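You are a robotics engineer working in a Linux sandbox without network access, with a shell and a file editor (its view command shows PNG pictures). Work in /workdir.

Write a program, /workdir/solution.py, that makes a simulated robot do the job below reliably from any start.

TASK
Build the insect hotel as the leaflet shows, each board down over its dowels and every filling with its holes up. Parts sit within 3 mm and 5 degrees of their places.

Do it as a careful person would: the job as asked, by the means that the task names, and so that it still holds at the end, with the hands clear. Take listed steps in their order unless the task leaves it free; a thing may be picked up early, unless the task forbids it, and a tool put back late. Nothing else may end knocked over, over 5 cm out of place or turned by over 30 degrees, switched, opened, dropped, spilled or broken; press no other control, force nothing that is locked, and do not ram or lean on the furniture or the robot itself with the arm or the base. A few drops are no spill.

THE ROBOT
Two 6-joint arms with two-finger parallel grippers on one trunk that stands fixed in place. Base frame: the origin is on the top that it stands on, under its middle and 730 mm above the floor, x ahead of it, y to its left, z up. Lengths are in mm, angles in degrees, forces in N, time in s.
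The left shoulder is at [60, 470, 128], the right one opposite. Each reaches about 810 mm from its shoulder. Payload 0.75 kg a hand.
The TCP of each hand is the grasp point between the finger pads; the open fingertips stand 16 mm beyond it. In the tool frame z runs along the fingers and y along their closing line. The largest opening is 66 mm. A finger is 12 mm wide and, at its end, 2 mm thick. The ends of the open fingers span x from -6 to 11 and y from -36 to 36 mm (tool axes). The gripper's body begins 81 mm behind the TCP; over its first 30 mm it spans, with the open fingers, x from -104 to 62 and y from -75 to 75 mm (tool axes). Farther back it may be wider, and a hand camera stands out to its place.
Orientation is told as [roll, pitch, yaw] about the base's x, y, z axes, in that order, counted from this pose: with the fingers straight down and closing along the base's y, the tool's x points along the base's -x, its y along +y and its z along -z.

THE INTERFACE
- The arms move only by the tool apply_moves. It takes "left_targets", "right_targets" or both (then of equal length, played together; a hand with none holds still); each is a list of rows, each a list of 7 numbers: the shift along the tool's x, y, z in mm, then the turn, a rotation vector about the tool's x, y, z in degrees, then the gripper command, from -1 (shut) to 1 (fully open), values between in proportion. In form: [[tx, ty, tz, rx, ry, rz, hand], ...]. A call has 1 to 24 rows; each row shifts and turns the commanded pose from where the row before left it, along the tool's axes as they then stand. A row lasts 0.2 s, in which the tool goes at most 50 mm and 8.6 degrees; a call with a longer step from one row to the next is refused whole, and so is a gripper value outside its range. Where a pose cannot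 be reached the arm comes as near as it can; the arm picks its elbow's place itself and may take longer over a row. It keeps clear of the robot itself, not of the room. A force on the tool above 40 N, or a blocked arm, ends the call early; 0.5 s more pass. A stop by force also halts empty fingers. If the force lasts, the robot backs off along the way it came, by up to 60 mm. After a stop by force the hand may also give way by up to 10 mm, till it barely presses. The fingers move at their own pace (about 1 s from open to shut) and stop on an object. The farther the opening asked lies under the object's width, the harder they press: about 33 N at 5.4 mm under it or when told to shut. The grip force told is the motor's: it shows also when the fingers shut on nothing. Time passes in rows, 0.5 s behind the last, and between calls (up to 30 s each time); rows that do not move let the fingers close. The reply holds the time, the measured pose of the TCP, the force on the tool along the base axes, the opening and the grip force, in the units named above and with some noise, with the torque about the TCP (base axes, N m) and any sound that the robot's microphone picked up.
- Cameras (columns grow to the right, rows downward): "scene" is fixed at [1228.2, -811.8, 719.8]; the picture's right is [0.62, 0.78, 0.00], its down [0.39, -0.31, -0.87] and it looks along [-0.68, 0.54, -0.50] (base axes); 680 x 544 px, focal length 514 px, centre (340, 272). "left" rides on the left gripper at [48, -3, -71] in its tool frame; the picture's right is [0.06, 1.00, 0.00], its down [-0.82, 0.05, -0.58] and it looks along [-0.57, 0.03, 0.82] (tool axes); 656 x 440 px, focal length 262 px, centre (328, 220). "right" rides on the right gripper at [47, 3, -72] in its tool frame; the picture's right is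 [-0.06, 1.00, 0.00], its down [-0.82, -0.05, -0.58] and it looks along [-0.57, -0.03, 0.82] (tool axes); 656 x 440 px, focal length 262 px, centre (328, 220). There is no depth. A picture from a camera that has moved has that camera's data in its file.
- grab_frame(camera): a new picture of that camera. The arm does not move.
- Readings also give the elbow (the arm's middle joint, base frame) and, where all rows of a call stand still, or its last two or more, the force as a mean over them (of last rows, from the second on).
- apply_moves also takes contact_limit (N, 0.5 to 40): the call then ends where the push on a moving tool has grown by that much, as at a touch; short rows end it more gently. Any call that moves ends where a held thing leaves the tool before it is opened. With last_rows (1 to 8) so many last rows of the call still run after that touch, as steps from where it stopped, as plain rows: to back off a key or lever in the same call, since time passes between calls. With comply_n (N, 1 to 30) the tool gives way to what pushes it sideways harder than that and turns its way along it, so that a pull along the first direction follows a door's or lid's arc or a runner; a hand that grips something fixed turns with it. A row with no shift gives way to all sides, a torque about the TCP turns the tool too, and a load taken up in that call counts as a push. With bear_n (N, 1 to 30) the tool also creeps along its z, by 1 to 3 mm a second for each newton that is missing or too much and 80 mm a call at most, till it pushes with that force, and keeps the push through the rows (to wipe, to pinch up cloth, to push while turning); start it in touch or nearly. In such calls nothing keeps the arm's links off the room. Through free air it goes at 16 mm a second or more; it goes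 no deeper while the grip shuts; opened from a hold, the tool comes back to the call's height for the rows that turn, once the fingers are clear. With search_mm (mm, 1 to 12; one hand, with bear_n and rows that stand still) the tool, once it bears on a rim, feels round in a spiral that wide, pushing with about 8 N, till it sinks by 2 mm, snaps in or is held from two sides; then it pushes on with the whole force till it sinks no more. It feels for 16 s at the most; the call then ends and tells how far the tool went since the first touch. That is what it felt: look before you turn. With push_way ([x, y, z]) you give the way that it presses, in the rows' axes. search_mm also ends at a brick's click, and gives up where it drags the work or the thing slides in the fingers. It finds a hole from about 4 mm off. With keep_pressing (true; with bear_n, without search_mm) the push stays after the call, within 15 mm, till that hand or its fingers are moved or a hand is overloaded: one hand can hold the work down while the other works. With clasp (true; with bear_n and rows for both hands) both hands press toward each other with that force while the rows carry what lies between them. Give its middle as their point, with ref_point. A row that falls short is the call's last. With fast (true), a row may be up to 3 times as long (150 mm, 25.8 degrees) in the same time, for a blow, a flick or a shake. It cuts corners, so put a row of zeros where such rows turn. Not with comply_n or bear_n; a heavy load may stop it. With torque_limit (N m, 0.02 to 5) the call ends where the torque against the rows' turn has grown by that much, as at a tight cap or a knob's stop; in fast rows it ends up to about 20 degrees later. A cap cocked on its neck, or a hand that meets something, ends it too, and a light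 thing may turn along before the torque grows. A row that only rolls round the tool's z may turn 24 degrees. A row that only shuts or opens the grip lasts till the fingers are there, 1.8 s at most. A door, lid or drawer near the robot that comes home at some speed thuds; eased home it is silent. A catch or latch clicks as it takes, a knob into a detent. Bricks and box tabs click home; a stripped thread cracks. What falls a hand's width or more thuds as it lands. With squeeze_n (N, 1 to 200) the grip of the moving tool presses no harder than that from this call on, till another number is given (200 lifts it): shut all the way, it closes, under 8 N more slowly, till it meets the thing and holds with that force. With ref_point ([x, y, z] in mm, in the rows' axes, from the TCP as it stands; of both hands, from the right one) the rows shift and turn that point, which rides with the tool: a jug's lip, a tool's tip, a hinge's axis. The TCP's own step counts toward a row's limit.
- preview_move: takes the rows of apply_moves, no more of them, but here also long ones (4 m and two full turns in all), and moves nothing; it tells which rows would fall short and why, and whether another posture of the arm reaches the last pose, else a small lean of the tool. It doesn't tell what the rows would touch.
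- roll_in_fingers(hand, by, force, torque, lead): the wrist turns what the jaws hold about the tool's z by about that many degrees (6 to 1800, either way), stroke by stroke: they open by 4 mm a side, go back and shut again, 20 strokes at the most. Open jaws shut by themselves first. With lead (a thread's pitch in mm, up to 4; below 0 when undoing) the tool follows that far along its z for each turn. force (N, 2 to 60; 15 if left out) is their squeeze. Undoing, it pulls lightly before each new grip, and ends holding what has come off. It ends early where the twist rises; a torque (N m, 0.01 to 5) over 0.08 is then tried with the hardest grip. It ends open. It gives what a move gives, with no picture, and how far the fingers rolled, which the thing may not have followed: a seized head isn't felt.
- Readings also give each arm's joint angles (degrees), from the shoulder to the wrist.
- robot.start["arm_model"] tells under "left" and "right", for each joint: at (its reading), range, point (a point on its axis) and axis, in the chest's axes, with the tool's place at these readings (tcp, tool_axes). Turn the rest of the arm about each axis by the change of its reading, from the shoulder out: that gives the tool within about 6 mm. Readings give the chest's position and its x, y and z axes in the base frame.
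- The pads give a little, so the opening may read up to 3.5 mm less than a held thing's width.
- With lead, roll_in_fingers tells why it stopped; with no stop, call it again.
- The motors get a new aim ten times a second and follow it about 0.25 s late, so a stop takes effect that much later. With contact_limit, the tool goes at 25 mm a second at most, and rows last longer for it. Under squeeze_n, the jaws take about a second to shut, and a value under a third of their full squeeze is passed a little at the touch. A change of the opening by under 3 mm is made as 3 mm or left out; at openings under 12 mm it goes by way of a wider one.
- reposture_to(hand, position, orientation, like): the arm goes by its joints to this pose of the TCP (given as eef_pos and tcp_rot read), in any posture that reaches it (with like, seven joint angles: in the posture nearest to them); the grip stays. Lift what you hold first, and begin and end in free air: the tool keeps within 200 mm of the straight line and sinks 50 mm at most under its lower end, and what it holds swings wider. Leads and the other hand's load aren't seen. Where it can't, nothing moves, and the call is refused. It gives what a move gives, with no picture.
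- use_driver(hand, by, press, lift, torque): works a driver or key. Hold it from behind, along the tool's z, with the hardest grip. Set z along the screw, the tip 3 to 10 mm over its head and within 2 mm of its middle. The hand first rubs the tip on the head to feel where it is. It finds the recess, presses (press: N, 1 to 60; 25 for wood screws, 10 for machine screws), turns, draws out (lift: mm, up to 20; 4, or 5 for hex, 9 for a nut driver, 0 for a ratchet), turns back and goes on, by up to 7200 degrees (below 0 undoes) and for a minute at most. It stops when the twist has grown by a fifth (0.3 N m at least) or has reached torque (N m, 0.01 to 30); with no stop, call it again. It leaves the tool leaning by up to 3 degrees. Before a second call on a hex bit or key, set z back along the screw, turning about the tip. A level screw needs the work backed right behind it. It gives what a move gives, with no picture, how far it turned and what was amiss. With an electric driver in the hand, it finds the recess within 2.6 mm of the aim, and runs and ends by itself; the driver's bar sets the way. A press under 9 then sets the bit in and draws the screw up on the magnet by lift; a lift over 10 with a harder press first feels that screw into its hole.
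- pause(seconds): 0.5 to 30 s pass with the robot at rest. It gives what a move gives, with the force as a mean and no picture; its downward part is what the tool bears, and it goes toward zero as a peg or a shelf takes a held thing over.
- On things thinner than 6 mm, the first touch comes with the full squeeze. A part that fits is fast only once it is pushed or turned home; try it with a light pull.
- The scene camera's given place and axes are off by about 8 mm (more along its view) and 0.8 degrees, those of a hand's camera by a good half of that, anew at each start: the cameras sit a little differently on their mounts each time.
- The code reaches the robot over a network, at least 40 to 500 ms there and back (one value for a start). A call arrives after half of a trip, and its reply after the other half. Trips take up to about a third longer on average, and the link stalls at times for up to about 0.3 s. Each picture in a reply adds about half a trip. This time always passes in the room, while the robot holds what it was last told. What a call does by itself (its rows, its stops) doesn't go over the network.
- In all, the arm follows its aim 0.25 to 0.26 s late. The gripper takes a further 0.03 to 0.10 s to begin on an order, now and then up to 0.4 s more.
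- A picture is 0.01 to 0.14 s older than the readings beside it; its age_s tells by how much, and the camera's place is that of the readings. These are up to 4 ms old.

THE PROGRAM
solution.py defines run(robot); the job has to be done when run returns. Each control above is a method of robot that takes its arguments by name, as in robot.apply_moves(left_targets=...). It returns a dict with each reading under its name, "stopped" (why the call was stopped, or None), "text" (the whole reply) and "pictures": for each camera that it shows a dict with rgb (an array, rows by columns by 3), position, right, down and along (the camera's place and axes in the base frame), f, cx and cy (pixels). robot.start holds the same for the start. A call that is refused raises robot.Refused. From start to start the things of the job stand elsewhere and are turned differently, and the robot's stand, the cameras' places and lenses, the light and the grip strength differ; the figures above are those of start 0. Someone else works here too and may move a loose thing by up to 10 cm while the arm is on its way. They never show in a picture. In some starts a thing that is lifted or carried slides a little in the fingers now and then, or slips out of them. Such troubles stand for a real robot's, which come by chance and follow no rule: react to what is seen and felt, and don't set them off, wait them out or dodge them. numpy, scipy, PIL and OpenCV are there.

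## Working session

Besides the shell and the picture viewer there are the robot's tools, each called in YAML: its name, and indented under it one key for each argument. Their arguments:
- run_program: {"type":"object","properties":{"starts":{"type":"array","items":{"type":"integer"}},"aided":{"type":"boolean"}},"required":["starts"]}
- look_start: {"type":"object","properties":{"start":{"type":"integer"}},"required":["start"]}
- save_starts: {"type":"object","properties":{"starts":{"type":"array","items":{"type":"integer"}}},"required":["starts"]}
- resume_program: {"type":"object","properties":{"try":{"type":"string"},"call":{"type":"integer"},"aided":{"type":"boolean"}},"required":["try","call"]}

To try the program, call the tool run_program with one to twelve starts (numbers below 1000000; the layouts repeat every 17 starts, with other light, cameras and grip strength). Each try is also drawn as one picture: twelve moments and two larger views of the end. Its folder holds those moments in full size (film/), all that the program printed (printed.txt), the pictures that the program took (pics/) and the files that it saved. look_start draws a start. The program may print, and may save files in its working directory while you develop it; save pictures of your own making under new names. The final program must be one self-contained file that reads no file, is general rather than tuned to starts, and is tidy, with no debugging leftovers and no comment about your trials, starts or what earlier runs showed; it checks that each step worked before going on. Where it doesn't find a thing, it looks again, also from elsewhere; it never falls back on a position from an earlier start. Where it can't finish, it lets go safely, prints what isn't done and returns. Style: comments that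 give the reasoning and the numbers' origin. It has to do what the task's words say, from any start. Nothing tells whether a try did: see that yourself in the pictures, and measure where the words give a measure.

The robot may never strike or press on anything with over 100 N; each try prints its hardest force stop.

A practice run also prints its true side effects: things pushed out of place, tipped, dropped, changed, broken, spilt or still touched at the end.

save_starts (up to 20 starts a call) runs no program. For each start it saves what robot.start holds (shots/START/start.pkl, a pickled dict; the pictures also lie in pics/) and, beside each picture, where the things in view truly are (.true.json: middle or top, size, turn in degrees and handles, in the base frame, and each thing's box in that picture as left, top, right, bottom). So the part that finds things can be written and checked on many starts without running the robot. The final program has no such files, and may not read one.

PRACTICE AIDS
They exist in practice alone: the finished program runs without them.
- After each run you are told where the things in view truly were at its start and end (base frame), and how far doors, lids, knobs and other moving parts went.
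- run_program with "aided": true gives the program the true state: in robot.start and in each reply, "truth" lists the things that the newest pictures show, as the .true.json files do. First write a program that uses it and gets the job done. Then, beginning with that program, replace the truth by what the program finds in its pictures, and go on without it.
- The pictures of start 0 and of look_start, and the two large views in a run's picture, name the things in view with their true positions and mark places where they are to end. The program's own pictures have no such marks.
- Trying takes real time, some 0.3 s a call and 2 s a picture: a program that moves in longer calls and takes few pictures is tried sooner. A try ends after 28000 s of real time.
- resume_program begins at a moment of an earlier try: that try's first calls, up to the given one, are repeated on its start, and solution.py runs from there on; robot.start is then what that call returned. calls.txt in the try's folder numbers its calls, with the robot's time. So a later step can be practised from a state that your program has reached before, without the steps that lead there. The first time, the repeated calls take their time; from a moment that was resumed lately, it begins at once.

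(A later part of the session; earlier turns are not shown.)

```bash
cd /workdir && cat src/10_geom.py src/20_arm.py src/35_parts.py
```

```text
import functools
import itertools
import math
from collections import Counter

import cv2
import numpy as np
from scipy.optimize import least_squares
from scipy.sparse import csr_matrix
from scipy.sparse.csgraph import dijkstra
from scipy.spatial import ConvexHull, KDTree
from scipy.spatial.transform import Rotation

# ---------------------------------------------------------------------------------------------
# Poses are 4 x 4 matrices; lengths are in mm and angles in degrees.
# ---------------------------------------------------------------------------------------------

X, Y, Z = np.eye(3)
inv = np.linalg.inv
norm = np.linalg.norm


def rot(axes, angles):
    """Turns about these axes, each taken as the turns before have left it."""
    R = np.eye(3)
    for axis, angle in zip(axes.upper(), np.atleast_1d(angles)):
        c, s = math.cos(math.radians(angle)), math.sin(math.radians(angle))
        R = R @ {'X': ((1, 0, 0), (0, c, -s), (0, s, c)), 'Y': ((c, 0, s), (0, 1, 0), (-s, 0, c)),
                 'Z': ((c, -s, 0), (s, c, 0), (0, 0, 1))}[axis]
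    return R


def turn(vector):
    return Rotation.from_rotvec(np.asarray(vector, float), degrees=True).as_matrix()


def turn_of(R):
    return Rotation.from_matrix(R[:3, :3]).as_rotvec(degrees=True)


def pose(p=(0, 0, 0), R=np.eye(3)):
    T = np.eye(4)
    T[:3, :3], T[:3, 3] = R, p
    return T


def flat(x, y, yaw, z=0.0):
    return pose((x, y, z), rot('z', yaw))


def place(T, points):
    return np.asarray(points, float) @ T[:3, :3].T + T[:3, 3]


def shifted(T, step):
    return pose(step) @ T


def twisted(T, twist, about=None):
    """T shifted by twist[:3] and turned by twist[3:] about a point, all in base axes."""
    about = T[:3, 3] if about is None else about
    R = turn(twist[3:])
    return pose(about + twist[:3] + R @ (T[:3, 3] - about), R @ T[:3, :3])


def twist_to(A, B):
    return np.r_[B[:3, 3] - A[:3, 3], turn_of(B[:3, :3] @ A[:3, :3].T)]


def bearing(v):
    return np.degrees(np.arctan2(v[1], v[0]))


def wrap(angle, period=360.0):
    return (angle + period / 2) % period - period / 2


def unit(v):
    v = np.asarray(v, float)
    return v / np.maximum(norm(v, axis=-1, keepdims=True), 1e-9)


def nudged(T, twist):
    """T moved by a twist in its own axes."""
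    return T @ pose(twist[:3], turn(twist[3:]))


def offset(A, B):
    """The twist in A's axes that takes A to B."""
    move = inv(A) @ B
    return np.r_[move[:3, 3], turn_of(move)]


# ---------------------------------------------------------------------------------------------
# The arms' geometry
# ---------------------------------------------------------------------------------------------

SHOULDER = {'left': np.array([60.0, 470, 128]), 'right': np.array([60.0, -470, 128])}
# Link lengths, as in robot.start["arm_model"]; the upper arm is cranked by 60 mm.
UPPER, FORE, HAND = np.hypot(300, 60), 300.0, 199.8
CRANK = np.degrees(np.arctan2(60, 300))
# Joint ranges, less a margin; elbow and wrist also keep away from being stretched straight.
LOWEST = np.array([-150, -85, 27, -150, 14, -165])
HIGHEST = np.array([150, 66, 160, 150, 120, 165])
DOWN = np.diag([-1.0, 1, -1])
MOUNT = {'left': pose((47.4, -2.7, -71.1), rot('ZXZ', (-93.45, 35.06, 180))),
         'right': pose((47.7, 2.8, -72.2), rot('ZXZ', (-86.55, 35.06, 180)))}
WIDE = 66.0
TIP = np.array([3.4, 0, 16.7])      # the middle between the fingertips, in the tool's frame


def limb(side, q):
    """Elbow, wrist and tool pose at these joint angles."""
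    R = rot('ZY', (q[0], q[1] + CRANK))
    elbow = SHOULDER[side] + UPPER * R[:, 2]
    R = rot('ZY', (q[0], q[1] + q[2]))
    wrist = elbow + FORE * R[:, 2]
    R = R @ rot('ZYZ', q[3:])
    return elbow, wrist, pose(wrist + HAND * R[:, 2], R)


def joints(side, T):
    """Joint angles for one or many tool poses, elbow up; a pose out of reach gives the stretched arm."""
    x, y, z = np.moveaxis(T[..., :3, 3] - HAND * T[..., :3, 2] - SHOULDER[side], -1, 0)
    d = np.clip(np.sqrt(x * x + y * y + z * z), 50, UPPER + FORE - 0.1)
    waist, drop = np.arctan2(y, x), np.arctan2(np.hypot(x, y), z)
    upper = drop - np.arccos((UPPER**2 + d * d - FORE**2) / (2 * UPPER * d))
    fore = drop + np.arccos((FORE**2 + d * d - UPPER**2) / (2 * FORE * d))
    # The rows of the tool's rotation, taken into the forearm's frame.
    a, b, c = np.moveaxis(T[..., :3, :3], (-2, -1), (0, 1))
    a, b = np.cos(waist) * a + np.sin(waist) * b, np.cos(waist) * b - np.sin(waist) * a
    a, c = np.cos(fore) * a - np.sin(fore) * c, np.sin(fore) * a + np.cos(fore) * c
    q = [waist, upper, fore - upper, np.arctan2(b[2], a[2]), np.arctan2(np.hypot(a[2], b[2]), c[2]), np.arctan2(c[1], -c[0])]
    return np.degrees(np.stack(q, -1)) + CRANK * np.array([0, -1, 1, 0, 0, 0])


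def tool(tip, heading, tilt=0.0, roll=0.0):
    """The tool pose with its fingertips at tip, closing across the heading and leaning to it by tilt."""
    R = rot('ZXY', (heading, roll, 180 - tilt))
    return pose(tip - R @ TIP, R)


def camera_pose(picture):
    axes = np.array([picture['right'], picture['down'], picture['along']], float).T
    return pose(picture['position'], Rotation.from_matrix(axes).as_matrix())


# ---------------------------------------------------------------------------------------------
# The kit. Sizes were measured on the parts; each shape has its origin in the middle of its foot.
# The hotel's frame lies under the middle cross board, on the bench, with y towards the gable.
# ---------------------------------------------------------------------------------------------

THICK = 12.0            # of all boards; the dowels stand as high again
MAT = 9.0               # the height of the two mats on which the parts stand
RACK, TRAY = rectangle(256, 286), rectangle(256, 256)
BOARDS = {'side': (131.4, 55, 'pine'), 'cross': (118, 55, 'pine'), 'divider': (52, 55, 'pine'),
          'ceiling': (144, 55, 'red'), 'long roof': (130.2, 64, 'green'), 'short roof': (117.5, 64, 'green')}
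# The leaflet's steps 2 to 6, in their order: the places of the boards.
WALLS = [*[('side', flat(x, -6, 90, THICK)) for x in (-66, 66)],
         *[('cross', flat(0, y, 0, THICK)) for y in (-66, 0)],
         *[('divider', flat(0, y, 90, THICK)) for y in (-33, 33)],
         ('ceiling', flat(0, 66, 0, THICK)),
         ('long roof', flat(-41.7, 111.9, 45, THICK)), ('short roof', flat(46.25, 107.35, -45, THICK))]
# Steps 7 to 10. The four cells are 54 mm square; the log has 3 mm to spare all round in the gable.
FILLINGS = [*[('block', flat(x, x, 0, THICK)) for x in (-33, 33)],
            *[('brick', flat(-33, 33 + y, 0, THICK)) for y in (13.5, -13.5)],
            *[('reeds', flat(33 + x, -33 + y, 0, THICK)) for x in (-13.5, 13.5) for y in (-13.5, 13.5)],
            ('log', flat(0, 101, 0, THICK))]
GOALS = WALLS + FILLINGS
BASE = [[(-79.4, -77.8), (79.4, -77.8), (79.4, 69.5), (-79.4, 69.5)],
        [(-79.9, 52), (79.9, 52), (97.6, 69.5), (0, 167.4), (-97.6, 69.5)]]
BASE_OUTLINE = np.array([BASE[0][0], BASE[0][1], *BASE[1][1:], BASE[1][0]])
MIDDLE = np.array([0, 32, 0])       # of the smallest circle round the back board


def dowels(kind, T):
    """A board's two dowels stand 13 mm from its ends."""
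    return place(T, np.outer([-1, 1], X) * (BOARDS[kind][0] / 2 - 13))[:, :2]


def dowel(at):
    rings = ((3.1, THICK), (3.1, 21.7), (1.9, 2 * THICK))
    return Solid([(*p, z) for r, z in rings for p in circle(r, 12, at)], 'pine')


def grid(xs, ys, z):
    return [(x, y, z) for x in xs for y in ys]


SIZES = {kind: np.array([length, THICK, height]) for kind, (length, height, _) in BOARDS.items()}
SIZES.update(block=np.array([53.0, 53, 50]), brick=np.array([53.0, 26, 50]),
             reeds=np.array([26.0, 26, 50]), log=np.array([54.0, 54, 50]))
ROUND = ('reeds', 'log')
SHAPES = {kind: Shape([prism(rectangle(length, THICK), 0, height, paint, step=3)],
                      holes=np.c_[dowels(kind, np.eye(4)), [0, 0]])
          for kind, (length, height, paint) in BOARDS.items()}
SHAPES.update(
    block=Shape([prism(rectangle(53, 53), 0, 50, 'block', step=3)], holes=grid((-16.5, 0, 16.5), (-16.5, 0, 16.5), 50)),
    brick=Shape([prism(rectangle(53, 26), 0, 50, 'brick', step=3)], holes=grid((-18.2, -6.1, 6.1, 18.2), (-5.5, 5.5), 50)),
    reeds=Shape([prism(circle(13, 20), 0, 50, 'sleeve', top='cane', step=3)]),
    # The log's bark is 1 mm thick, so its bright top is a little smaller than the log.
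    log=Shape([Solid([(*p, z) for r, z in ((27, 0), (27, 48), (26, 50)) for p in circle(r, 32)], 'bark', 'grain', 3.5)],
              holes=[(0, 0, 50)]))


def moved(solid, T):
    copy = Solid.__new__(Solid)
    copy.points, copy.centre = place(T, solid.points), place(T, solid.centre)
    copy.radius, copy.tints = solid.radius, solid.tints
    normals = solid.planes[:, :3] @ T[:3, :3].T
    copy.planes = np.c_[normals, solid.planes[:, 3] - normals @ T[:3, 3]]
    copy.edges = solid.edges @ T[:3, :3].T + np.outer([1, 0, 0, 0], T[:3, 3])
    return copy


def bare_dowels(built):
    return [at for kind, T in WALLS[len(built):] for at in dowels(kind, T)]


def hotel_shape(built):
    """The back board with the parts that are built in, and the dowels that are still bare."""
    solids = [prism(outline, 0, THICK, 'back') for outline in BASE]
    solids += [moved(solid, part.T) for part in built for solid in part.shape.solids]
    return Shape(solids + [dowel(at) for at in bare_dowels(built)])


BARE = hotel_shape([])
# The leaflet is a 420 x 295 mm card that leans back by 32 degrees over a flap on the bench.
LEAN = rot('Y', -32) @ Z
CARD = [y * Y + h * LEAN + t * (rot('Y', -32) @ X) for y in (-210, 210) for h in (0, 295) for t in (0, -3)]
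FLAP = [(x, y, z) for x in (-2, -184) for y in (-210, 210) for z in (0, 2)]
LEAFLET = Shape([Solid(CARD, 'card', step=10), Solid(FLAP, 'card', step=10)])
FOOTPRINT = rectangle(184, 420) - [92, 0]

# A finger, with y counted from its inner face: the three straight edges that its camera sees
# against the room, and two hulls that cover all of it.
FINGER_EDGES = [[(8.33, 2.19, 16.73), (16.85, 17.83, -22.92)], [(-1.43, 0, 16.68), (8.22, 0, 16.56)],
                [(-18.04, 4.25, -33.96), (-1.33, 0, 16.86)]]
FINGER_HULLS = [[(8.3, 0, 16.7), (8.3, 2.2, 16.7), (-1.4, 0, 16.8), (-1.4, 2.2, 16.8), (20, 4.4, -39),
                 (20, 23.5, -37), (-23.5, 5.5, -50), (-20, 24, -50)],
                [(20, 4.4, -39), (23, 28, -40), (21, 34, -52), (12, 95, -56), (-40, 95, -50), (-40, 5.5, -56)]]


def both_fingers(points, gap):
    return [(np.array(points) + gap / 2 * Y) * (1, side, 1) for side in (1, -1)]


def finger_edges(gap):
    drawn = []
    for edge in FINGER_EDGES:
        for side, ends in zip((1, -1), both_fingers(edge, gap)):
            drawn += [(p, d, unit(MOUNT['left'][:3, 3] - p), side * np.array([0.05, 0.08, 0.3]))
                      for p, d in strokes(*ends, 2.0)]
    return Shape([], drawn)


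class Stance:
    """A way in which a part rests: the patch of it that shows from above, and the poses that look so."""

    def __init__(self, kind, R):
        size, solid = SIZES[kind], SHAPES[kind].solids[0]
        length, width, height = abs(R @ size)
        self.kind, self.upright = kind, R[2, 2] > 0.5
        self.outline, self.height, self.period = rectangle(length, width), height, 180
        self.tint = solid.tints[(solid.planes[:, :3] @ R[2]).argmax()]
        if kind in ROUND and self.upright:
            self.outline, self.period = circle(length / 2, 12), 1
        elif kind in ROUND:
            self.height = height / 2
        rest = pose(height / 2 * Z - R @ (size[2] / 2 * Z), R)
        if self.upright:
            self.rests = [rest, pose(height * Z, rot('X', 180))]
        else:
            self.rests = [flat(0, 0, yaw) @ rest for yaw in range(0, 360, 90 if abs(length - width) < 5 else 180)]


STANCES = [Stance(kind, R) for kind, size in SIZES.items()
           for R in [np.eye(3), rot('YZ', (90, 90)), rot('Y', 90)][:2 if size[0] == size[1] else 3]]
```

```bash
cd /workdir && cat src/50_move.py
```

```text
# ---------------------------------------------------------------------------------------------
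# Moving an arm
# ---------------------------------------------------------------------------------------------

# Friction lets each joint trail its command by about this many degrees, whichever way it turns.
PLAY = np.array([0.22, 1.25, 0.55, 0.35, 0.45, 0.3])
# How stiff the joints are, in N mm a degree.
STIFFNESS = np.array([750, 3200, 3000, 200, 600, 200])
# The gripper's body as the task describes it, and the post in the middle of the robot.
OUTLINE = rectangle(166, 150) - [21, 0]
BODY = np.array([(*p, z) for a, b in zip(OUTLINE, np.roll(OUTLINE, 1, 0)) for p, _ in strokes(a, b, 9) for z in (-81, -111)]
                + grid(np.linspace(-104, 62, 9), np.linspace(-75, 75, 9), -81))
CORNERS = np.array(grid((-104, 62), (-75, 75), -81) + grid((-1.4, 8.3), (0,), 16.7))
POST = Thing(Shape([prism(circle(52, 8), 0, 110, 'finger'), prism(circle(25, 8), 0, 900, 'finger', step=300)]), np.eye(4))


def finger_cloud():
    """Points all over a finger: its blade tapers from the carriage to the tip."""
    tip, root = np.array(FINGER_HULLS[0])[[0, 1, 3, 2]], np.array(FINGER_HULLS[0])[[4, 5, 7, 6]]
    rings = [tip + k * (root - tip) for k in (0, 0.08, 0.17, 0.28, 0.4, 0.55, 0.7, 0.85, 1)]
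    carriage = [(x, y, z) for x in (-24, 0, 23) for y in (5, 20, 34) for z in (-50, -68)] + [(23, 28, -40)]
    return np.concatenate(rings + [(r + np.roll(r, 1, 0)) / 2 for r in rings] + [carriage])


FINGER = finger_cloud()


def hand_points(gap):
    return np.concatenate([BODY, *both_fingers(FINGER, gap)])


class Trouble(Exception):
    """A step did not work."""


class Arm:
    """One arm, moved in true coordinates: its readings are corrected by what its camera saw."""

    def __init__(self, robot, side):
        self.robot, self.side = robot, side
        self.offsets = np.zeros(6)          # true joint angles minus read ones
        self.mount = MOUNT[side].copy()     # true place of the camera on the tool
        self.fingers = None                 # the fit of the fingers that this place rests on
        self.balance = np.zeros(3)          # this camera's colour cast
        self.way = np.zeros(6)              # the way in which each joint turned last
        self.gap = WIDE                     # commanded opening
        self.held = None                    # the thing in the fingers, posed in the tool's frame
        self.read(robot.start)
        self.aim = self.q.copy()            # commanded joint angles
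        self.told_mount = inv(self.T) @ camera_pose(robot.start['pictures'][side])

    def read(self, reply):
        # The pose is told ten times as finely as the joint angles, so they are derived from it.
        R = rot('ZYX', reply[self.side + '_tcp_rot'][::-1]) @ DOWN
        self.q = joints(self.side, pose(reply[self.side + '_eef_pos'], R))
        self.opening = reply[self.side + '_opening']
        self.force = np.array(reply[self.side + '_ft_force'])

    # --- What the arm can do ---

    def pose_at(self, q):
        return limb(self.side, q + self.offsets)[2]

    def joints_for(self, T):
        return joints(self.side, T) - self.offsets

    @property
    def T(self):
        return self.pose_at(self.q)

    def heading(self, point):
        return bearing(np.asarray(point)[:2] - SHOULDER[self.side][:2])

    def strain(self, T, slack=0):
        """How awkward one or many tool poses are; infinite beyond a joint's range or under the bench top."""
        q = self.joints_for(T)
        low = (T[..., 2, :3] @ CORNERS.T).min(-1) + T[..., 2, 3]
        fine = ((LOWEST - slack < q) & (q < HIGHEST + slack)).all(-1) & (low > 1 - 2 * slack)
        stretched = np.maximum(LOWEST + 14 - q, 0)[..., [2, 4]].sum(-1)
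        return np.where(fine, stretched + 0.04 * abs(q[..., [3, 5]]).sum(-1), np.inf)

    def reaches(self, T, slack=0):
        return np.isfinite(self.strain(T, slack))

    def clearance(self, q, things, gap=None, load=False):
        """The least distance of hand, links and, if asked, the held thing from the things and the bench."""
        elbow, wrist, T = limb(self.side, q + self.offsets)
        points = hand_points(self.gap or self.opening if gap is None else gap)
        if load and self.held:
            points = np.r_[points, place(self.held.T, self.held.shape.edges[::3, 0])]
        points = place(T, points)
        # The links as balls. The upper arm runs straight up to its crank, 60 mm behind the elbow.
        crank = SHOULDER[self.side] + 300 * rot('ZY', (q + self.offsets)[:2])[:, 2]
        balls = np.concatenate([np.linspace(SHOULDER[self.side], crank, 12)[3:], np.linspace(elbow, wrist, 8),
                                np.linspace(wrist, T[:3, 3], 5)[1:2]])
        radii = np.array([28] * 7 + [45, 50, 58, 45] + [35] * 5 + [42, 42])
        return min(points[:, 2].min(), -depth_in(things, points).max(), (-depth_in(things, balls, 90) - radii).min())

    # --- Moves ---

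    def send(self, aims, **options):
        """Commands these joint angles one after the other."""
        rows, here = [], limb(self.side, self.aim)[2]
        for aim in aims:
            size = twist_to(here, limb(self.side, aim)[2])
            # A row may go 50 mm and 8.6 degrees.
            parts = int(max(norm(size[:3]) / 44, norm(size[3:]) / 7.5, abs(aim - self.aim).max() / 9)) + 1
            for q in np.linspace(self.aim, aim, parts + 1)[1:]:
                there = limb(self.side, q)[2]
                rows.append([*map(float, offset(here, there)), float(2 * self.gap / WIDE - 1)])
                here = there
            self.aim = np.array(aim)
        for first in range(0, len(rows), 24):
            reply = self.robot.apply_moves(**{self.side + '_targets': rows[first:first + 24]}, **options)
            self.read(reply)
            stopped = reply['stopped'] or ('out of reach' if 'out of reach' in reply['text'] else None)
            if stopped:
                self.way, self.aim = np.zeros(6), self.q.copy()
                raise Trouble(f'the {self.side} arm stopped: {stopped}')

    def follow(self, path, rest=1, tie=1.0, push=None):
        """Leads the joints along a path, commanding each ahead by its play and by what a push needs.

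        Rows are relative, so in free air this share of the miss at the end is taken to be the command's.
        """
        aims, last = [], self.q
        for q in path:
            self.way = np.where(abs(q - last) > 0.02, np.sign(q - last), self.way)
            if not aims and tie and abs(last + PLAY * self.way - self.aim).max() > 0.1:
                aims.append(last + PLAY * self.way)
            aims.append(q + PLAY * self.way + (0 if push is None else self.bend(q, push)))
            last = q
        self.send(aims + aims[-1:] * rest)
        self.aim = self.aim + tie * (self.q + PLAY * self.way - self.aim)

    def bend(self, q, force):
        """How far the joints give way when the tool pushes with this force."""
        tip = self.pose_at(q)[:3, 3]
        levers = np.degrees([self.pose_at(q + 0.1 * e)[:3, 3] - tip for e in np.eye(6)]) / 0.1
        return levers @ force / STIFFNESS

    def line(self, A, B, step):
        twist = twist_to(A, B)
        n = int(max(norm(twist[:3]) / step, norm(twist[3:]) / (step / 5))) + 1
        return [self.joints_for(twisted(A, twist * (i + 1) / n)) for i in range(n)]

    def swing(self, a, b):
        twist = twist_to(self.pose_at(a), self.pose_at(b))
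        n = int(max(norm(twist[:3]) / 36, norm(twist[3:]) / 6.3, abs(b - a).max() / 8)) + 1
        return list(np.linspace(a, b, n + 1)[1:])

    def slide(self, T, step=12.0, **options):
        """Goes straight to a pose."""
        if not self.reaches(T, 8):
            raise Trouble(f'the {self.side} arm does not reach')
        self.follow(self.line(self.T, T, step), **options)

    def ascent(self, T, height):
        """Joint angles for lifting the tool; where the reach ends, the whole arm turns up about its shoulder."""
        path = [self.joints_for(T)]
        for z in np.linspace(0, height, int(height / 15) + 2)[1:]:
            if self.reaches(shifted(T, z * Z), 4):
                path.append(self.joints_for(shifted(T, z * Z)))
            else:
                short = T[2, 3] + z - self.pose_at(path[-1])[2, 3]
                path.append(path[-1] - np.eye(6)[1] * np.degrees(short / norm((T[:3, 3] - SHOULDER[self.side])[:2])))
        return path[1:]

    def above(self, T, height):
        return self.pose_at(self.ascent(T, height)[-1])

    def rise(self, height):
        self.follow(self.ascent(self.T, height))

    def travel(self, T, things, rest=2):
        """Swings to a pose, with the arm raised on the way by as much as it takes to stay clear."""
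        a, b = self.q, self.joints_for(T)
        margin = min(25, self.clearance(a, things, load=True) - 1, self.clearance(b, things, load=True) - 1)
        routes = []
        for lift in (0, 4, 8, 14, 22, 32, 45, 60):
            up = np.eye(6)[1] * lift
            stops = [a, b] if lift == 0 else [a, np.maximum(a - up, LOWEST), np.maximum(b - up, LOWEST), b]
            path = [q for u, v in zip(stops, stops[1:]) for q in self.swing(u, v)]
            routes.append((min(self.clearance(q, things, load=True) for q in path), path))
            if routes[-1][0] >= margin:
                break
        room, path = max(routes, key=lambda route: route[0])
        if room < min(margin, 3) - 3:
            raise Trouble(f'no clear way for the {self.side} arm')
        self.follow(path, rest)

    def settle(self, T, within, tries):
        """Comes to rest exactly at a pose, with every joint's play taken up for going on downward.

        As on a machine tool, each try backs off and comes in alike, so the last miss can be taken off.
        A small miss is as much chance as bias, and only half of it is.
        """
        goal = self.joints_for(T)
        going = self.joints_for(shifted(T, -10 * Z)) - goal
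        way = np.where(abs(going) > 0.05, np.sign(going), np.where(self.way == 0, 1, self.way))
        back = way * (0.15 + 0.35 * PLAY)
        for attempt in range(tries):
            if self.miss(T) < within and (self.way == way).all():
                break
            self.follow([goal - back, goal - back, goal - back / 2, goal], rest=2, tie=0.5 if attempt else 0.8)

    def miss(self, T):
        """How far the held thing's foot, or else the fingertips, are from where T puts them; height counts less."""
        points = place(self.held.T, self.held.shape.foot) if self.held else TIP[None]
        return norm((place(self.T, points) - place(T, points)) * [1, 1, 0.25], axis=1).max()

    def sink(self, depth, step=6.0):
        """Goes straight down from a settled pose for as long as the tool follows; tells whether it got there."""
        start, lead = self.T, self.aim - self.q
        for down in np.linspace(0, depth, math.ceil(depth / step) + 1)[1:]:
            aim = self.joints_for(shifted(start, -down * Z)) + lead
            self.send([(self.aim + aim) / 2, aim, aim])
            # The arm yields about 1.5 mm to each newton, and scatters by 1 mm in free air.
            if self.T[2, 3] - (start[2, 3] - down) > 4.5:
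                return False
        return True

    def relax(self):
        """Takes the strain out of the arm, so that it does not spring when it lets go."""
        self.send([self.q])
        self.way = np.zeros(6)

    def grip(self, gap, **options):
        self.gap = gap
        self.send([self.aim], **options)

    # --- Pictures ---

    def snap(self):
        """A picture, and the joint readings that go with it."""
        picture = self.robot.grab_frame(camera=self.side)['pictures'][self.side]
        self.q = joints(self.side, camera_pose(picture) @ inv(self.told_mount))
        return picture, self.q, self.opening

    def view(self, picture, q, opening):
        T = self.pose_at(q)
        view = View(picture, T @ self.mount, self.balance)
        for hull in FINGER_HULLS:
            for points in both_fingers(hull, opening):
                view.hide(place(T, points))
        return view

    def look(self):
        return self.view(*self.snap())

    def vantage(self, target, distance, things, swing=0, tilt=0, spin=0):
        """The pose nearest to the wish from which the target shows just above the fingertips."""
        wishes = itertools.product((0, 8, 16, 24, 32, 40), (1, 0.6, 0.2), (1, 1.25, 1.6, 2))
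        for more, part, times in sorted(wishes, key=lambda w: w[0] + 30 * (1 - w[1]) + 60 * (w[2] - 1)):
            R = rot('ZYZ', (self.heading(target) + part * swing, 180 - tilt - more, spin))
            T = pose(target - R @ place(self.mount, times * distance * unit((0, -0.25, 1))), R)
            if self.reaches(T, -4) and self.clearance(self.joints_for(T), things, load=True) > 25:
                return T
        return None
```

```bash
cd /workdir && cat src/55_plan.py
```

```text
# ---------------------------------------------------------------------------------------------
# Planning. The arms reach the whole bench only with the hand leaning outward, so a part may have to
# be put down and taken anew on its way, and the hotel is drawn towards the arm that works on it.
# ---------------------------------------------------------------------------------------------

def let_go_height(kind):
    """The fingers have no room in a cell, so a filling is let go when it is at least this far in."""
    return 0 if kind in BOARDS else 22


class Grips:
    """The ways to pinch a kind of part: tool poses T in its frame, with widths and costs.

    Those that can put it into the hotel have a family; within one they differ only by the part's symmetry.
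    """

    def __init__(self, kind):
        size, rows, families = SIZES[kind], [], {}
        frames = [rot('Z', yaw) for yaw in range(0, 360, 15 if kind in ROUND else 90)]
        for R in frames + ([] if kind in ROUND else [rot('X', 90), rot('X', -90)]):
            length, width, height = size if kind in ROUND else abs(size @ R).round(1)
            if width > WIDE - 1.5:
                continue
            middle = pose(size[2] / 2 * Z, R)
            for tilt, depth in itertools.product(range(-180, 180, 10), (14, 27)):
                way = rot('Y', -tilt) @ -Z
                inside = 0.5 / max(abs(way[0]) / length, abs(way[2]) / height)
                tip = -way * max(inside - depth, 0)
                if kind in ROUND:
                    tip[0] = 3 * way[0]     # past the axis, or the fingers would squeeze it out
                rows.append((middle @ tool(tip, 0, tilt), width, 10 + 0.4 * norm(tip), -1))
            if R[2, 2] > 0.5 and (kind not in BOARDS or width == THICK):
                for tilt, (x, depth, cost) in itertools.product(range(0, 46, 5), self.pinches(kind, length)):
                    tip = np.array([x + (kind in ROUND) * tilt / 15, 0, height / 2 - depth])
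                    family = families.setdefault((width, tilt, cost), len(families))
                    rows.append((middle @ tool(tip, 0, tilt), width, 0.3 * abs(tilt - 20) + cost, family))
        self.T, self.width, self.cost, self.family = map(np.array, zip(*rows))

    @staticmethod
    def pinches(kind, length):
        """Where to pinch a part's top: how far from its middle, how deep, and at what cost."""
        if kind in BOARDS:
            # So near to its end that the camera sees that end.
            near = min(34 - length / 2, 0)
            return [(near, 15, 0), (near - 10, 15, 8), (near - 4, 9, 12)]
        return [(0, 10, 0)] + [(-12, 10, 14)] * bool(kind not in ROUND and length > 30)


GRIPS = {kind: Grips(kind) for kind in SIZES}
# At the end of its reach the hand may come at a part a little askew: the closing fingers square it.
SKEWS = np.array([0, 5, -5, 10, -10, 15, -15, 21, -21])
SKEWED = np.array([twisted(np.eye(4), np.r_[0, 0, 0, skew, 0, 0], TIP) for skew in SKEWS])


def open_for(width):
    return min(WIDE, width + (11 if width == THICK else 16))


def put_strain(arm, kind, T, slack=0):
    """The strain of lowering a part into the hotel, for the tool poses at which it would sit."""
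    return np.maximum(*(arm.strain(shifted(T, lift * Z), slack) for lift in (let_go_height(kind), 70)))


@functools.cache
def fitting_grips(n):
    """The grips with which the hand has room among the earlier parts when it puts in the nth."""
    (kind, goal), grips = GOALS[n], GRIPS[GOALS[n][0]]
    earlier = [Thing(hotel_shape([Thing(SHAPES[kind], T) for kind, T in GOALS[:n]]), np.eye(4))]
    hands = shifted(goal, let_go_height(kind) * Z) @ grips.T
    return [g for g in np.flatnonzero(grips.family >= 0)
            if depth_in(earlier, place(hands[g], hand_points(grips.width[g] + 10))).max() < -2]


def put_costs(arm, n, hotel, things):
    """The cost of putting in the nth part by each grip, with the hotel at this pose among these things."""
    (kind, goal), fit = GOALS[n], fitting_grips(n)
    hands, costs = hotel @ goal @ GRIPS[kind].T, np.full(len(GRIPS[kind].T), np.inf)
    costs[fit] = put_strain(arm, kind, hands[fit])
    tall = [thing for thing in things if thing.kind not in SIZES and thing.kind != 'mat']
    for g in np.flatnonzero(np.isfinite(costs)):
        room = arm.clearance(arm.joints_for(shifted(hands[g], let_go_height(kind) * Z)), tall, WIDE)
        costs[g] += np.inf if room < 8 else max(20 - room, 0)
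    return costs


class Move:
    """A part is taken by a grip, with a skew, and put at T: in the hotel if this is its last move."""

    def __init__(self, part, cost, grip, skew, T, last):
        self.part, self.cost, self.grip, self.skew, self.T, self.last = part, cost, grip, skew, T, last


class Planner:
    """Finds a part's way to its goal, by way of resting poses at some free spots if need be."""

    def __init__(self, arm, part, goal, at_goal, spots, things):
        self.arm, self.part, self.goal, self.things = arm, part, goal, things
        self.grips = grips = GRIPS[part.kind]
        self.twins = np.where(grips.family[:, None] == grips.family, at_goal, np.inf).argmin(1)
        self.rests = np.array([flat(*spot[:2], yaw, spot[2]) @ stance.rests[0] for spot in spots for stance in STANCES
                               if stance.kind == part.kind for yaw in range(0, 360, 20)]).reshape(-1, 4, 4)
        at_rest = np.full((len(self.rests), len(grips.T)), np.inf)
        for costs, rest in zip(at_rest, self.rests):
            level = abs(grips.T[:, :3, 1] @ rest[2, :3]) < 0.1
            holds = rest @ grips.T[level]
            costs[level] = (arm.strain(shifted(holds, -4 * Z)) + arm.strain(holds, -3)
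                            + grips.cost[level] + 30 * (1 - rest[2, 2]))
        # Working back from the goal: the cost of going on from each resting pose and grip, with so many moves to come.
        self.onward = [np.where(grips.family[self.twins] == grips.family, at_goal[self.twins], np.inf)[None]]
        for _ in range(3):
            self.onward.append(at_rest + (at_rest + self.onward[-1].min(0, initial=np.inf)).min(1)[:, None])
        self.known = {}

    def room(self, T, g):
        return self.arm.clearance(self.arm.joints_for(T), self.things, open_for(self.grips.width[g]))

    def leads_on(self, rest, g, moves):
        if not np.isfinite(self.onward[moves][rest, g]) or self.room(self.rests[rest] @ self.grips.T[g], g) < 5:
            return False
        if (rest, moves) not in self.known:
            self.known[rest, moves] = self.cheapest(self.rests[rest], moves - 1)
        return self.known[rest, moves] is not None

    def cheapest(self, T, moves):
        """The best move from this pose after which so many more are needed, or None."""
        grips, best = self.grips, None
        picks = (T @ grips.T)[:, None] @ SKEWED
        # Fingers that close at a slant have to lever the part off the bench.
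        totals = (self.arm.strain(picks) + 1.5 * abs(SKEWS) + 40 * abs(picks[..., 2, 1]) + 1000 * moves
                  + (grips.cost + self.onward[moves].min(0, initial=np.inf))[:, None])
        for g, k in zip(*np.unravel_index(np.argsort(totals, None)[:500], totals.shape)):
            limit = best.cost if best else np.inf
            if totals[g, k] >= limit:
                break
            fingers = place(picks[g, k], np.concatenate(both_fingers(FINGER, open_for(grips.width[g]))))
            if depth_in([Thing(self.part.shape, T)], fingers).max() > -min(2, (WIDE - grips.width[g]) / 3):
                continue
            room = self.room(picks[g, k], g)
            cost = totals[g, k] + 5 * max(6 - room, 0)
            if room > 1.2 and cost < limit:
                if moves == 0:
                    best = Move(self.part, cost, g, k, self.goal @ grips.T[self.twins[g]] @ inv(grips.T[g]), True)
                for rest in np.argsort(self.onward[moves][:, g])[:12] if moves else ():
                    if self.leads_on(rest, g, moves):
                        best = Move(self.part, cost, g, k, self.rests[rest], False)
                        break
        return best

    def first_move(self):
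        return next(filter(None, (self.cheapest(self.part.T, moves) for moves in range(4))), None)


class Floor:
    """The bench from above: how far each point is from the things and from the bench's edge."""

    def __init__(self, centre, bench, things, overhang):
        self.plan = Plan(centre, 640, 5)
        taken = np.zeros(self.plan.xy.shape[:2], np.uint8)
        for thing in things:
            for solid in thing.shape.hulls:
                self.paint(taken, place(thing.T, solid.points))
        for shoulder in SHOULDER.values():
            self.paint(taken, circle(110, 16, shoulder[:2]))
        top = self.paint(np.zeros_like(taken), bench)
        self.room = np.minimum(self.distance(1 - taken), self.distance(top) - self.distance(1 - top) + overhang)

    def paint(self, image, points):
        return cv2.fillConvexPoly(image, cv2.convexHull(self.plan.cells(points).round().astype(np.int32)), 1)

    def distance(self, mask):
        return self.plan.cell * cv2.distanceTransform(mask, cv2.DIST_L2, 5) - self.plan.cell / 2

    def routes(self, T, outline):
        """The poses to which an outline at T can be dragged, the cost of getting there, and each one's forerunner.

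        The floor's centre is the point that it turns about. The grid has steps of 10 mm and 7.5 degrees.
        """
        centre, steps, yaws = self.plan.corner + 640, np.arange(-36, 37), np.arange(48) * 7.5
        rim = np.array([p for a, b in zip(outline, np.roll(outline, 1, 0)) for p, _ in strokes(a, b, 10)] + list(outline))
        turned = np.array([twisted(T, np.r_[0, 0, 0, 0, 0, yaw], np.r_[centre, 0]) for yaw in yaws])
        room = np.full((48, 73, 73), np.inf)
        for layer, P in zip(room, turned):
            for column, row in self.plan.cells(place(P, np.c_[rim, 0 * rim[:, 0]])).round().astype(int):
                np.minimum(layer, self.room[row - 72:row + 73:2, column - 72:column + 73:2], out=layer)
        free = np.pad(room[:, 1:-1, 1:-1] >= min(5, room[0, 36, 36]), ((0, 0), (1, 1), (1, 1)))
        number, nodes = np.cumsum(free).reshape(free.shape) - 1, np.argwhere(free)
        toll, links = 1 + (np.maximum(25 - room[free], 0) / 6)**2, []
        for step in itertools.product((-1, 0, 1), repeat=3):
            other = tuple(((nodes + step) % free.shape).T)
            here = np.flatnonzero(free[other])
            links.append((norm(np.multiply(step, (14, 10, 10))) * toll[number[other][here]], here, number[other][here]))
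        lengths, sources, ends = map(np.concatenate, zip(*links))
        cost, before = dijkstra(csr_matrix((lengths, (sources, ends)), (len(nodes),) * 2),
                                indices=number[0, 36, 36], return_predecessors=True)
        poses = turned[nodes[:, 0]]
        poses[:, :2, 3] += 10 * steps[nodes[:, :0:-1]]
        return poses, cost + 10 * toll, before


def hotel_handles(built):
    """Where the hotel can be held for dragging, as (tool pose, width, cost): by two dowels or by a wall."""
    handles = []
    for a, b in itertools.permutations(bare_dowels(built), 2):
        if norm(a - b) < 51:
            for tilt in range(0, 56, 5):
                tip = np.r_[(a + b) / 2 + tilt / 30 * unit(b - a)[::-1] * [1, -1], THICK + 2 + tilt / 12]
                handles.append((tool(tip, bearing(b - a) - 90, tilt), norm(a - b) + 6))
    for part in built[:len(WALLS)]:
        length, _, height = SIZES[part.kind]
        for x, heading, tilt in itertools.product((-0.28, 0, 0.28) if length > 100 else (0,), (0, 180), range(0, 46, 5)):
            handles.append((part.T @ tool(np.array([x * length, 0, height - 15]), heading, tilt), THICK))
    hotel = [Thing(hotel_shape(built), np.eye(4))]
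    return [(T, width, 0.1 * norm(T[:2, 3] - MIDDLE[:2]) - 10 * T[2, 2]) for T, width in handles
            if depth_in(hotel, place(T, hand_points(open_for(width)))).max() < -1.6]


def leaflet_handles():
    """The card is pinched by its faces, at its top edge."""
    return [(pose(R=rot('Y', -32)) @ tool(np.array([-1.5, y, 272]), heading, tilt), 3.0, 0.2 * abs(y) + 0.2 * abs(tilt))
            for y in range(-180, 181, 30) for heading in (90, -90) for tilt in range(-30, 46, 15)]
```

```bash
cd /workdir && sed -n 1,300p src/60_job.py
```

```text
# ---------------------------------------------------------------------------------------------
# The job
# ---------------------------------------------------------------------------------------------

class Job:
    def __init__(self, robot):
        self.robot = robot
        self.left, self.right = Arm(robot, 'left'), Arm(robot, 'right')
        self.arm = self.right       # the arm at work; the other one is parked
        self.hotel = self.leaflet = None
        self.mats, self.loose = [], []
        self.built = []             # the parts that are in place, posed in the hotel's frame
        self.lost = None            # where a part was last before it went missing
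        self.leaflet_home = None    # set while the leaflet is pushed aside
        self.failures = 0           # of the step at hand

    def scene(self, *without):
        things = [self.hotel, self.leaflet, POST, *self.mats, *self.loose]
        return [thing for thing in things if thing and thing not in without]

    def middle(self):
        return place(self.hotel.T, MIDDLE)

    # --- Getting to know the bench ---

    def high(self, arm, heading, radius=400):
        """A pose above everything on the bench, with the upper arm upright."""
        return tool(SHOULDER[arm.side] * [1, 1, 0] + rot('Z', heading) @ (radius, 0, 315), heading, -4)

    def park(self, arm):
        T = self.high(arm, 15 if arm is self.left else -15, 330)
        if norm(arm.T[:3, 3] - T[:3, 3]) > 50:
            arm.travel(T, self.scene(), rest=0)

    def use(self, arm):
        self.park(self.left if arm is self.right else self.right)
        self.arm = arm

    def sight(self, arm, shot, guess=None):
        """The hotel as one picture shows it, in the form that calibrate takes."""
        view = arm.view(*shot)
        if guess is None:
            fit = find_base(view, (450, 0))
        else:
            fit = refit(self.hotel, [view], self.scene(), (8, 8, 8, 2, 2, 2), (12, 8, 4, 2.5, 2))
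        return (arm, shot[1], inv(view.T) @ fit.T, fit.info) if fit.share > 0.5 and fit.count > 100 else None

    def prepare(self):
        """Finds the back board, learns from it how arms and cameras truly stand, and maps the bench."""
        arms, shots, sightings = [self.right, self.left], [], []
        for arm in arms:
            arm.rise(max(1, 330 - arm.T[2, 3]))
            for aside in (0, -14, 14, -28, 28):
                arm.travel(self.high(arm, arm.heading((450, 0)) + aside), [POST])
                shots.append((arm, arm.snap()))
                arm.fingers = fit_fingers(shots[-1][1][0], MOUNT[arm.side], arm.opening)
                arm.mount = inv(arm.fingers.T)
                arm.balance = colour_cast(arm.view(*shots[-1][1]), (450, 0))
                sighting = self.sight(*shots[-1])
                if sighting:
                    sightings.append(sighting)
                    break
            else:
                raise Trouble('the back board is not to be seen')
            self.park(arm)
        self.hotel = Thing(BARE, calibrate(arms, sightings, arm.pose_at(sighting[1]) @ arm.mount @ sighting[2])[0], 'hotel')
        picture = self.robot.grab_frame(camera='scene')['pictures']['scene']
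        room = View(picture, camera_pose(picture))
        room.balance = colour_cast(room, self.middle())
        views = [arm.view(*shot) for arm, shot in shots]
        self.leaflet = find_leaflet(views + [room], self.middle() - 170 * X)
        for arm in arms[::-1]:
            # Views that differ in distance, direction and wrist angles tell the joints' offsets apart.
            for distance, swing, tilt, spin in ((330, 40, 10, 0), (200, 50, 25, 0), (170, 0, 35, 25), (200, -50, 25, 0),
                                                (330, -40, 10, 0), (300, 0, 40, -25)):
                T = arm.vantage(self.middle(), distance, self.scene() + self.clutter(), swing, tilt, spin)
                if T is not None:
                    arm.travel(T, self.scene() + self.clutter())
                    shots.append((arm, arm.snap()))
                    sightings += filter(None, [self.sight(*shots[-1], self.hotel.T)])
            # In the mean of the pictures the fingers stand out against an even ground.
            pictures = [shot[0] for owner, shot in shots if owner is arm]
            mean = dict(pictures[0], rgb=np.mean([picture['rgb'] for picture in pictures], 0))
            arm.fingers = fit_fingers(mean, MOUNT[arm.side], arm.opening)
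            self.hotel.T, self.misfits = calibrate(arms, sightings, self.hotel.T)
            if arm is self.left:
                self.park(arm)
        views = [arm.view(*shot) for arm, shot in shots]
        self.places = spot_mats(views + [room], self.middle())
        if self.leaflet:
            self.leaflet.T = Fit(self.leaflet, views, self.scene(), (10, 10, 1, 0.3, 0.3, 3), (12, 8, 5, 3)).T

    def clutter(self):
        """Stands in for parts that have not been found yet: none is higher than this slab."""
        return [Thing(Shape([prism(rectangle(2000, 2000), 0, 70, 'bench', step=2000)]), flat(0, 0, 0))]

    def missing(self, kinds):
        counts = Counter(kind for kind, _ in GOALS[len(self.built):] if kind in kinds)
        return counts - Counter(part.kind for part in self.loose)

    def search(self, centre, kinds, mat=None):
        """Looks over the bench round a place, from ever more sides, till no part of these kinds is missing."""
        arm, views = min(self.left, self.right, key=lambda arm: norm(centre - SHOULDER[arm.side])), []
        self.use(arm)
        looks = [(-60, 110, -15), (-60, -110, 15), (70, -100, -30), (70, 100, 30), (-130, 0, 0), (140, 0, 0),
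                 (0, 190, 40), (0, -190, -40), (-20, 30, 70), (-20, -30, -70)]
        for count, (beyond, aside, swing) in enumerate(looks, 1):
            target = centre * [1, 1, 0] + rot('Z', arm.heading(centre)) @ (beyond, aside, 30)
            T = arm.vantage(target, 330 if count < 9 else 250, self.scene() + self.clutter(), swing)
            if T is not None:
                arm.travel(T, self.scene() + self.clutter())
                views.append(arm.look())
            if count < 4 or count % 2 or not views:
                continue
            if mat is not None and (found := find_mat(views, centre, mat)):
                self.mats.append(found)
                mat, centre = None, found.T[:3, 3]
            for part in [part for part in self.loose if norm(part.T[:3, 3] - centre) < 300]:
                reading = Reading(part.kind, part.T, views, self.scene(part))
                if reading.count > 25 and reading.share < 0.55:
                    self.loose.remove(part)
            stances = [stance for stance in STANCES if stance.upright or stance.kind not in BOARDS or count > 6]
            for part in survey(views, self.missing(kinds), self.scene(), centre, 270, stances):
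                if self.missing(kinds)[part.kind]:
                    self.loose.append(part)
            if not self.missing(kinds):
                break

    def explore(self):
        """Finds the parts on their mats."""
        self.search(self.places[0], BOARDS, RACK)
        self.search(self.places[1], SIZES.keys() - BOARDS.keys(), TRAY)
        self.places.append(self.middle())
        self.measure_bench()

    def measure_bench(self):
        """The two mats lie along the bench, which reaches at least as far as things and arms stand on it."""
        points = np.concatenate([place(thing.T, thing.shape.hulls[0].points)[:, :2] for thing in self.scene()]
                                + [circle(100, 12, shoulder[:2]) for shoulder in SHOULDER.values()])
        axes = rot('Z', bearing(self.places[1] - self.places[0]))[:2, :2]
        self.bench = np.array(list(itertools.product(*np.sort(points @ axes, 0)[[0, -1]].T))) @ axes.T

    def find(self, kind):
        """Searches for a missing part: where it was last, where the parts stood, then all round."""
        ring = [centre + np.r_[way, 0] for centre in self.places[:2] for way in circle(220, 4)]
        mats = self.places[:2] if kind in BOARDS else self.places[1::-1]
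        for centre in ([] if self.lost is None else [self.lost]) + mats + [self.middle()] + ring:
            self.search(centre, SIZES)
            if any(part.kind == kind for part in self.loose):
                return
        raise Trouble(f'no {kind} is to be found')

    def locate(self, thing):
        """Finds the hotel or the leaflet anew."""
        centre = place(thing.T, thing.shape.solids[0].centre)
        for arm, distance, swing in itertools.product((self.arm, self.left, self.right), (300, 420), (0, 35, -35)):
            T = arm.vantage(centre, distance, self.scene() + self.clutter(), swing)
            if T is not None and (arm is self.arm or not self.arm.held):
                self.use(arm)
                arm.travel(T, self.scene() + self.clutter())
                fit = hunt(thing, arm.look(), self.scene())
                if fit.share > 0.5 and fit.count > 40:
                    thing.T = fit.T
                    return
        raise Trouble(f'the {thing.kind} is not to be found')

    # --- Taking and putting down ---

    def review(self, arm, thing, neighbours):
        """Measures a thing, and if asked those next to it, from where the hand is now."""
        view = arm.look()
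        lean = 0.7 if thing.kind not in SIZES or thing.kind in BOARDS else 2.5
        fit = refit(thing, [view], self.scene(), (4, 4, 3, lean, lean, 3))
        if fit.share < 0.45 or fit.count < 20:
            if thing in self.loose:
                self.loose.remove(thing)
                self.lost = thing.T[:3, 3]
            raise Trouble(f'the {thing.kind} is not where it was')
        thing.T = fit.T
        for other in self.loose if neighbours else ():
            if other is not thing and norm(other.T[:3, 3] - thing.T[:3, 3]) < 110:
                fit = Fit(other, [view], self.scene(), (4, 4, 3, 1, 1, 2))
                if fit.share > 0.6 and fit.count > 30:
                    other.T = fit.T

    def seize(self, arm, thing, grip, width):
        """Shuts the fingers on a thing, with the tool at this pose in the thing's frame."""
        self.use(arm)
        arm.gap = open_for(width)
        top = max(place(thing.T, solid.points)[:, 2].max() for solid in thing.shape.solids)
        over = min(top - place(thing.T @ grip, TIP)[2], 35) + 8
        for height in (over + 65, over + 12):
            arm.travel(arm.above(thing.T @ grip, height), self.scene())
            self.review(arm, thing, height > over + 20)
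            T = thing.T @ grip
            if not arm.reaches(T, 6) or arm.clearance(arm.joints_for(T), self.scene()) < -1:
                raise Trouble(f'the {thing.kind} needs another grip')
        arm.settle(arm.above(T, over), 1.2, 3)
        arm.slide(T, 8, tie=0.5)
        arm.settle(T, 1.5, 2)
        # Reeds in a card sleeve are not to be crushed.
        arm.grip(0, squeeze_n=18 if thing.kind == 'reeds' else 200)
        if not -4.5 < arm.opening - width < 3:
            raise Trouble(f'the fingers missed the {thing.kind}')

    def take(self, arm, part, g, k):
        grips = GRIPS[part.kind]
        self.seize(arm, part, grips.T[g] @ SKEWED[k], grips.width[g])
        # The fingers centre and square the part; only the misses in their own plane remain.
        miss = offset(part.T @ grips.T[g] @ SKEWED[k], arm.T) * [1, 0, 1, 0, 1, 0]
        self.loose.remove(part)
        arm.held = Thing(part.shape, inv(nudged(grips.T[g], miss)), part.kind)
        arm.rise(90)

    def watch(self, arm, spread):
        """Measures how the held part lies in the fingers; gives the picture and the part as it shows there."""
        view = arm.look()
        part = Thing(arm.held.shape, arm.T @ arm.held.T, arm.held.kind)
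        # It can slide and swing between the pads, but hardly move across them.
        normal = abs(arm.held.T[1, :3])
        fit = refit(part, [view], self.scene(), spread * np.r_[3 - 2 * normal, 1 + 3 * normal], (14, 8, 4, 2.5))
        if fit.share < 0.4:
            raise Trouble(f'the {part.kind} does not show in the fingers as it should')
        part.T, arm.held.T = fit.T, inv(arm.T) @ fit.T
        return view, part

    def let_go(self, arm):
        arm.relax()
        arm.grip(min(WIDE, arm.opening + 10))
        arm.held = None

    def spots(self, arm, part):
        """Some free and level places within easy reach, at which a part can be put down."""
        things = [thing for thing in self.scene(part) if thing.kind != 'mat']
        floor, need = Floor(SHOULDER[arm.side], self.bench, things, -5), SIZES[part.kind].max() / 2 + 14
        points = np.pad(floor.plan.xy, ((0, 0), (0, 0), (0, 1)), constant_values=MAT / 2)
        on_mat = np.zeros(floor.room.shape, np.uint8)
        for mat in self.mats:
            floor.paint(on_mat, place(mat.T, mat.shape.foot))
        level = np.maximum(floor.distance(on_mat), floor.distance(1 - on_mat)) > need
        points[..., 2] = MAT * on_mat
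        worth = np.minimum(floor.room, need + 60) - 0.2 * abs(norm(points - SHOULDER[arm.side] * [1, 1, 0], axis=2) - 440)
        worth[~level | (floor.room < need + 10)] = -np.inf
        found = []
        while len(found) < 4 and np.isfinite(worth.max()):
            found.append(points[np.unravel_index(worth.argmax(), worth.shape)])
            worth[norm(points - found[-1], axis=2) < 90] = -np.inf
        return found

    def set_down(self, arm, T):
        """Puts the held part down on the bench at this pose."""
        arm.travel(arm.above(T @ inv(arm.held.T), 70), self.scene())
        self.watch(arm, 1)
        arm.slide(shifted(T, 12 * Z) @ inv(arm.held.T))
        arm.settle(shifted(T, 10 * Z) @ inv(arm.held.T), 1.5, 2)
        arm.sink(26, 4)
        part = Thing(arm.held.shape, shifted(T, [0, 0, (arm.T @ arm.held.T)[2, 3] - T[2, 3]]), arm.held.kind)
        self.let_go(arm)
        self.loose.append(part)
        arm.rise(70)

    # --- Building ---

    def entry(self, kind, goal):
        """The small shift at which a part passes its neighbours with the most room, and how high they are."""
        edges = SHAPES[kind].edges[:, 0]
        rim = place(goal, np.r_[edges[edges[:, 2] < 1], SHAPES[kind].foot]) + 40 * Z
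        near = [part for part in self.built if depth_in([part], rim).max() > -7]
        shifts = np.pad(Plan((0, 0), 4, 0.25).xy.reshape(-1, 1, 2), ((0, 0), (0, 0), (0, 1)))
        crowding = 0.03 * norm(shifts[:, 0], axis=1)
        for part in near:
            crowding += np.exp(depth_in([part], (rim + shifts).reshape(-1, 3)).reshape(len(shifts), -1).max(1) / 1.2)
        return shifts[crowding.argmin(), 0], max([SIZES[part.kind][2] for part in near], default=0)

    def aim(self, arm, spread=0.4):
        """Measures the held part and the hotel in one picture; gives the height of the part's foot over the floor."""
        view, part = self.watch(arm, spread)
        fit = refit(self.hotel, [view], self.scene() + [part], (2, 2, 1.5, 0.4, 0.4, 0.7))
        if fit.share < 0.4:
            raise Trouble('the hotel is not where it was')
        self.hotel.T = fit.T
        return place(inv(self.hotel.T) @ part.T, part.shape.foot)[:, 2].max() - THICK

    def insert(self, arm, goal):
        """Lowers the held part past its neighbours' rims, and a board then over its dowels."""
        def at(lift, aside=0):
            return self.hotel.T @ shifted(goal, lift * Z + aside) @ inv(arm.held.T)

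        kind = arm.held.kind
        aside, rim = self.entry(kind, goal)
        gates = [(rim + 3, 42, aside)] * (rim > 0) + [(THICK + 3, 3, 0)] * (kind in BOARDS)
        arm.travel(arm.above(at(64), 22), self.scene())
        self.aim(arm, 1)
        for top, bottom, aside in gates:
            # The arm scatters by about as much as the fit allows, so it pecks till the part goes in.
            for attempt in range(14):
                feel = rot('Z', 137.5 * attempt) @ X * 0.1 * max(attempt - 2, 0)
                arm.slide(at(top + 2, aside))
```

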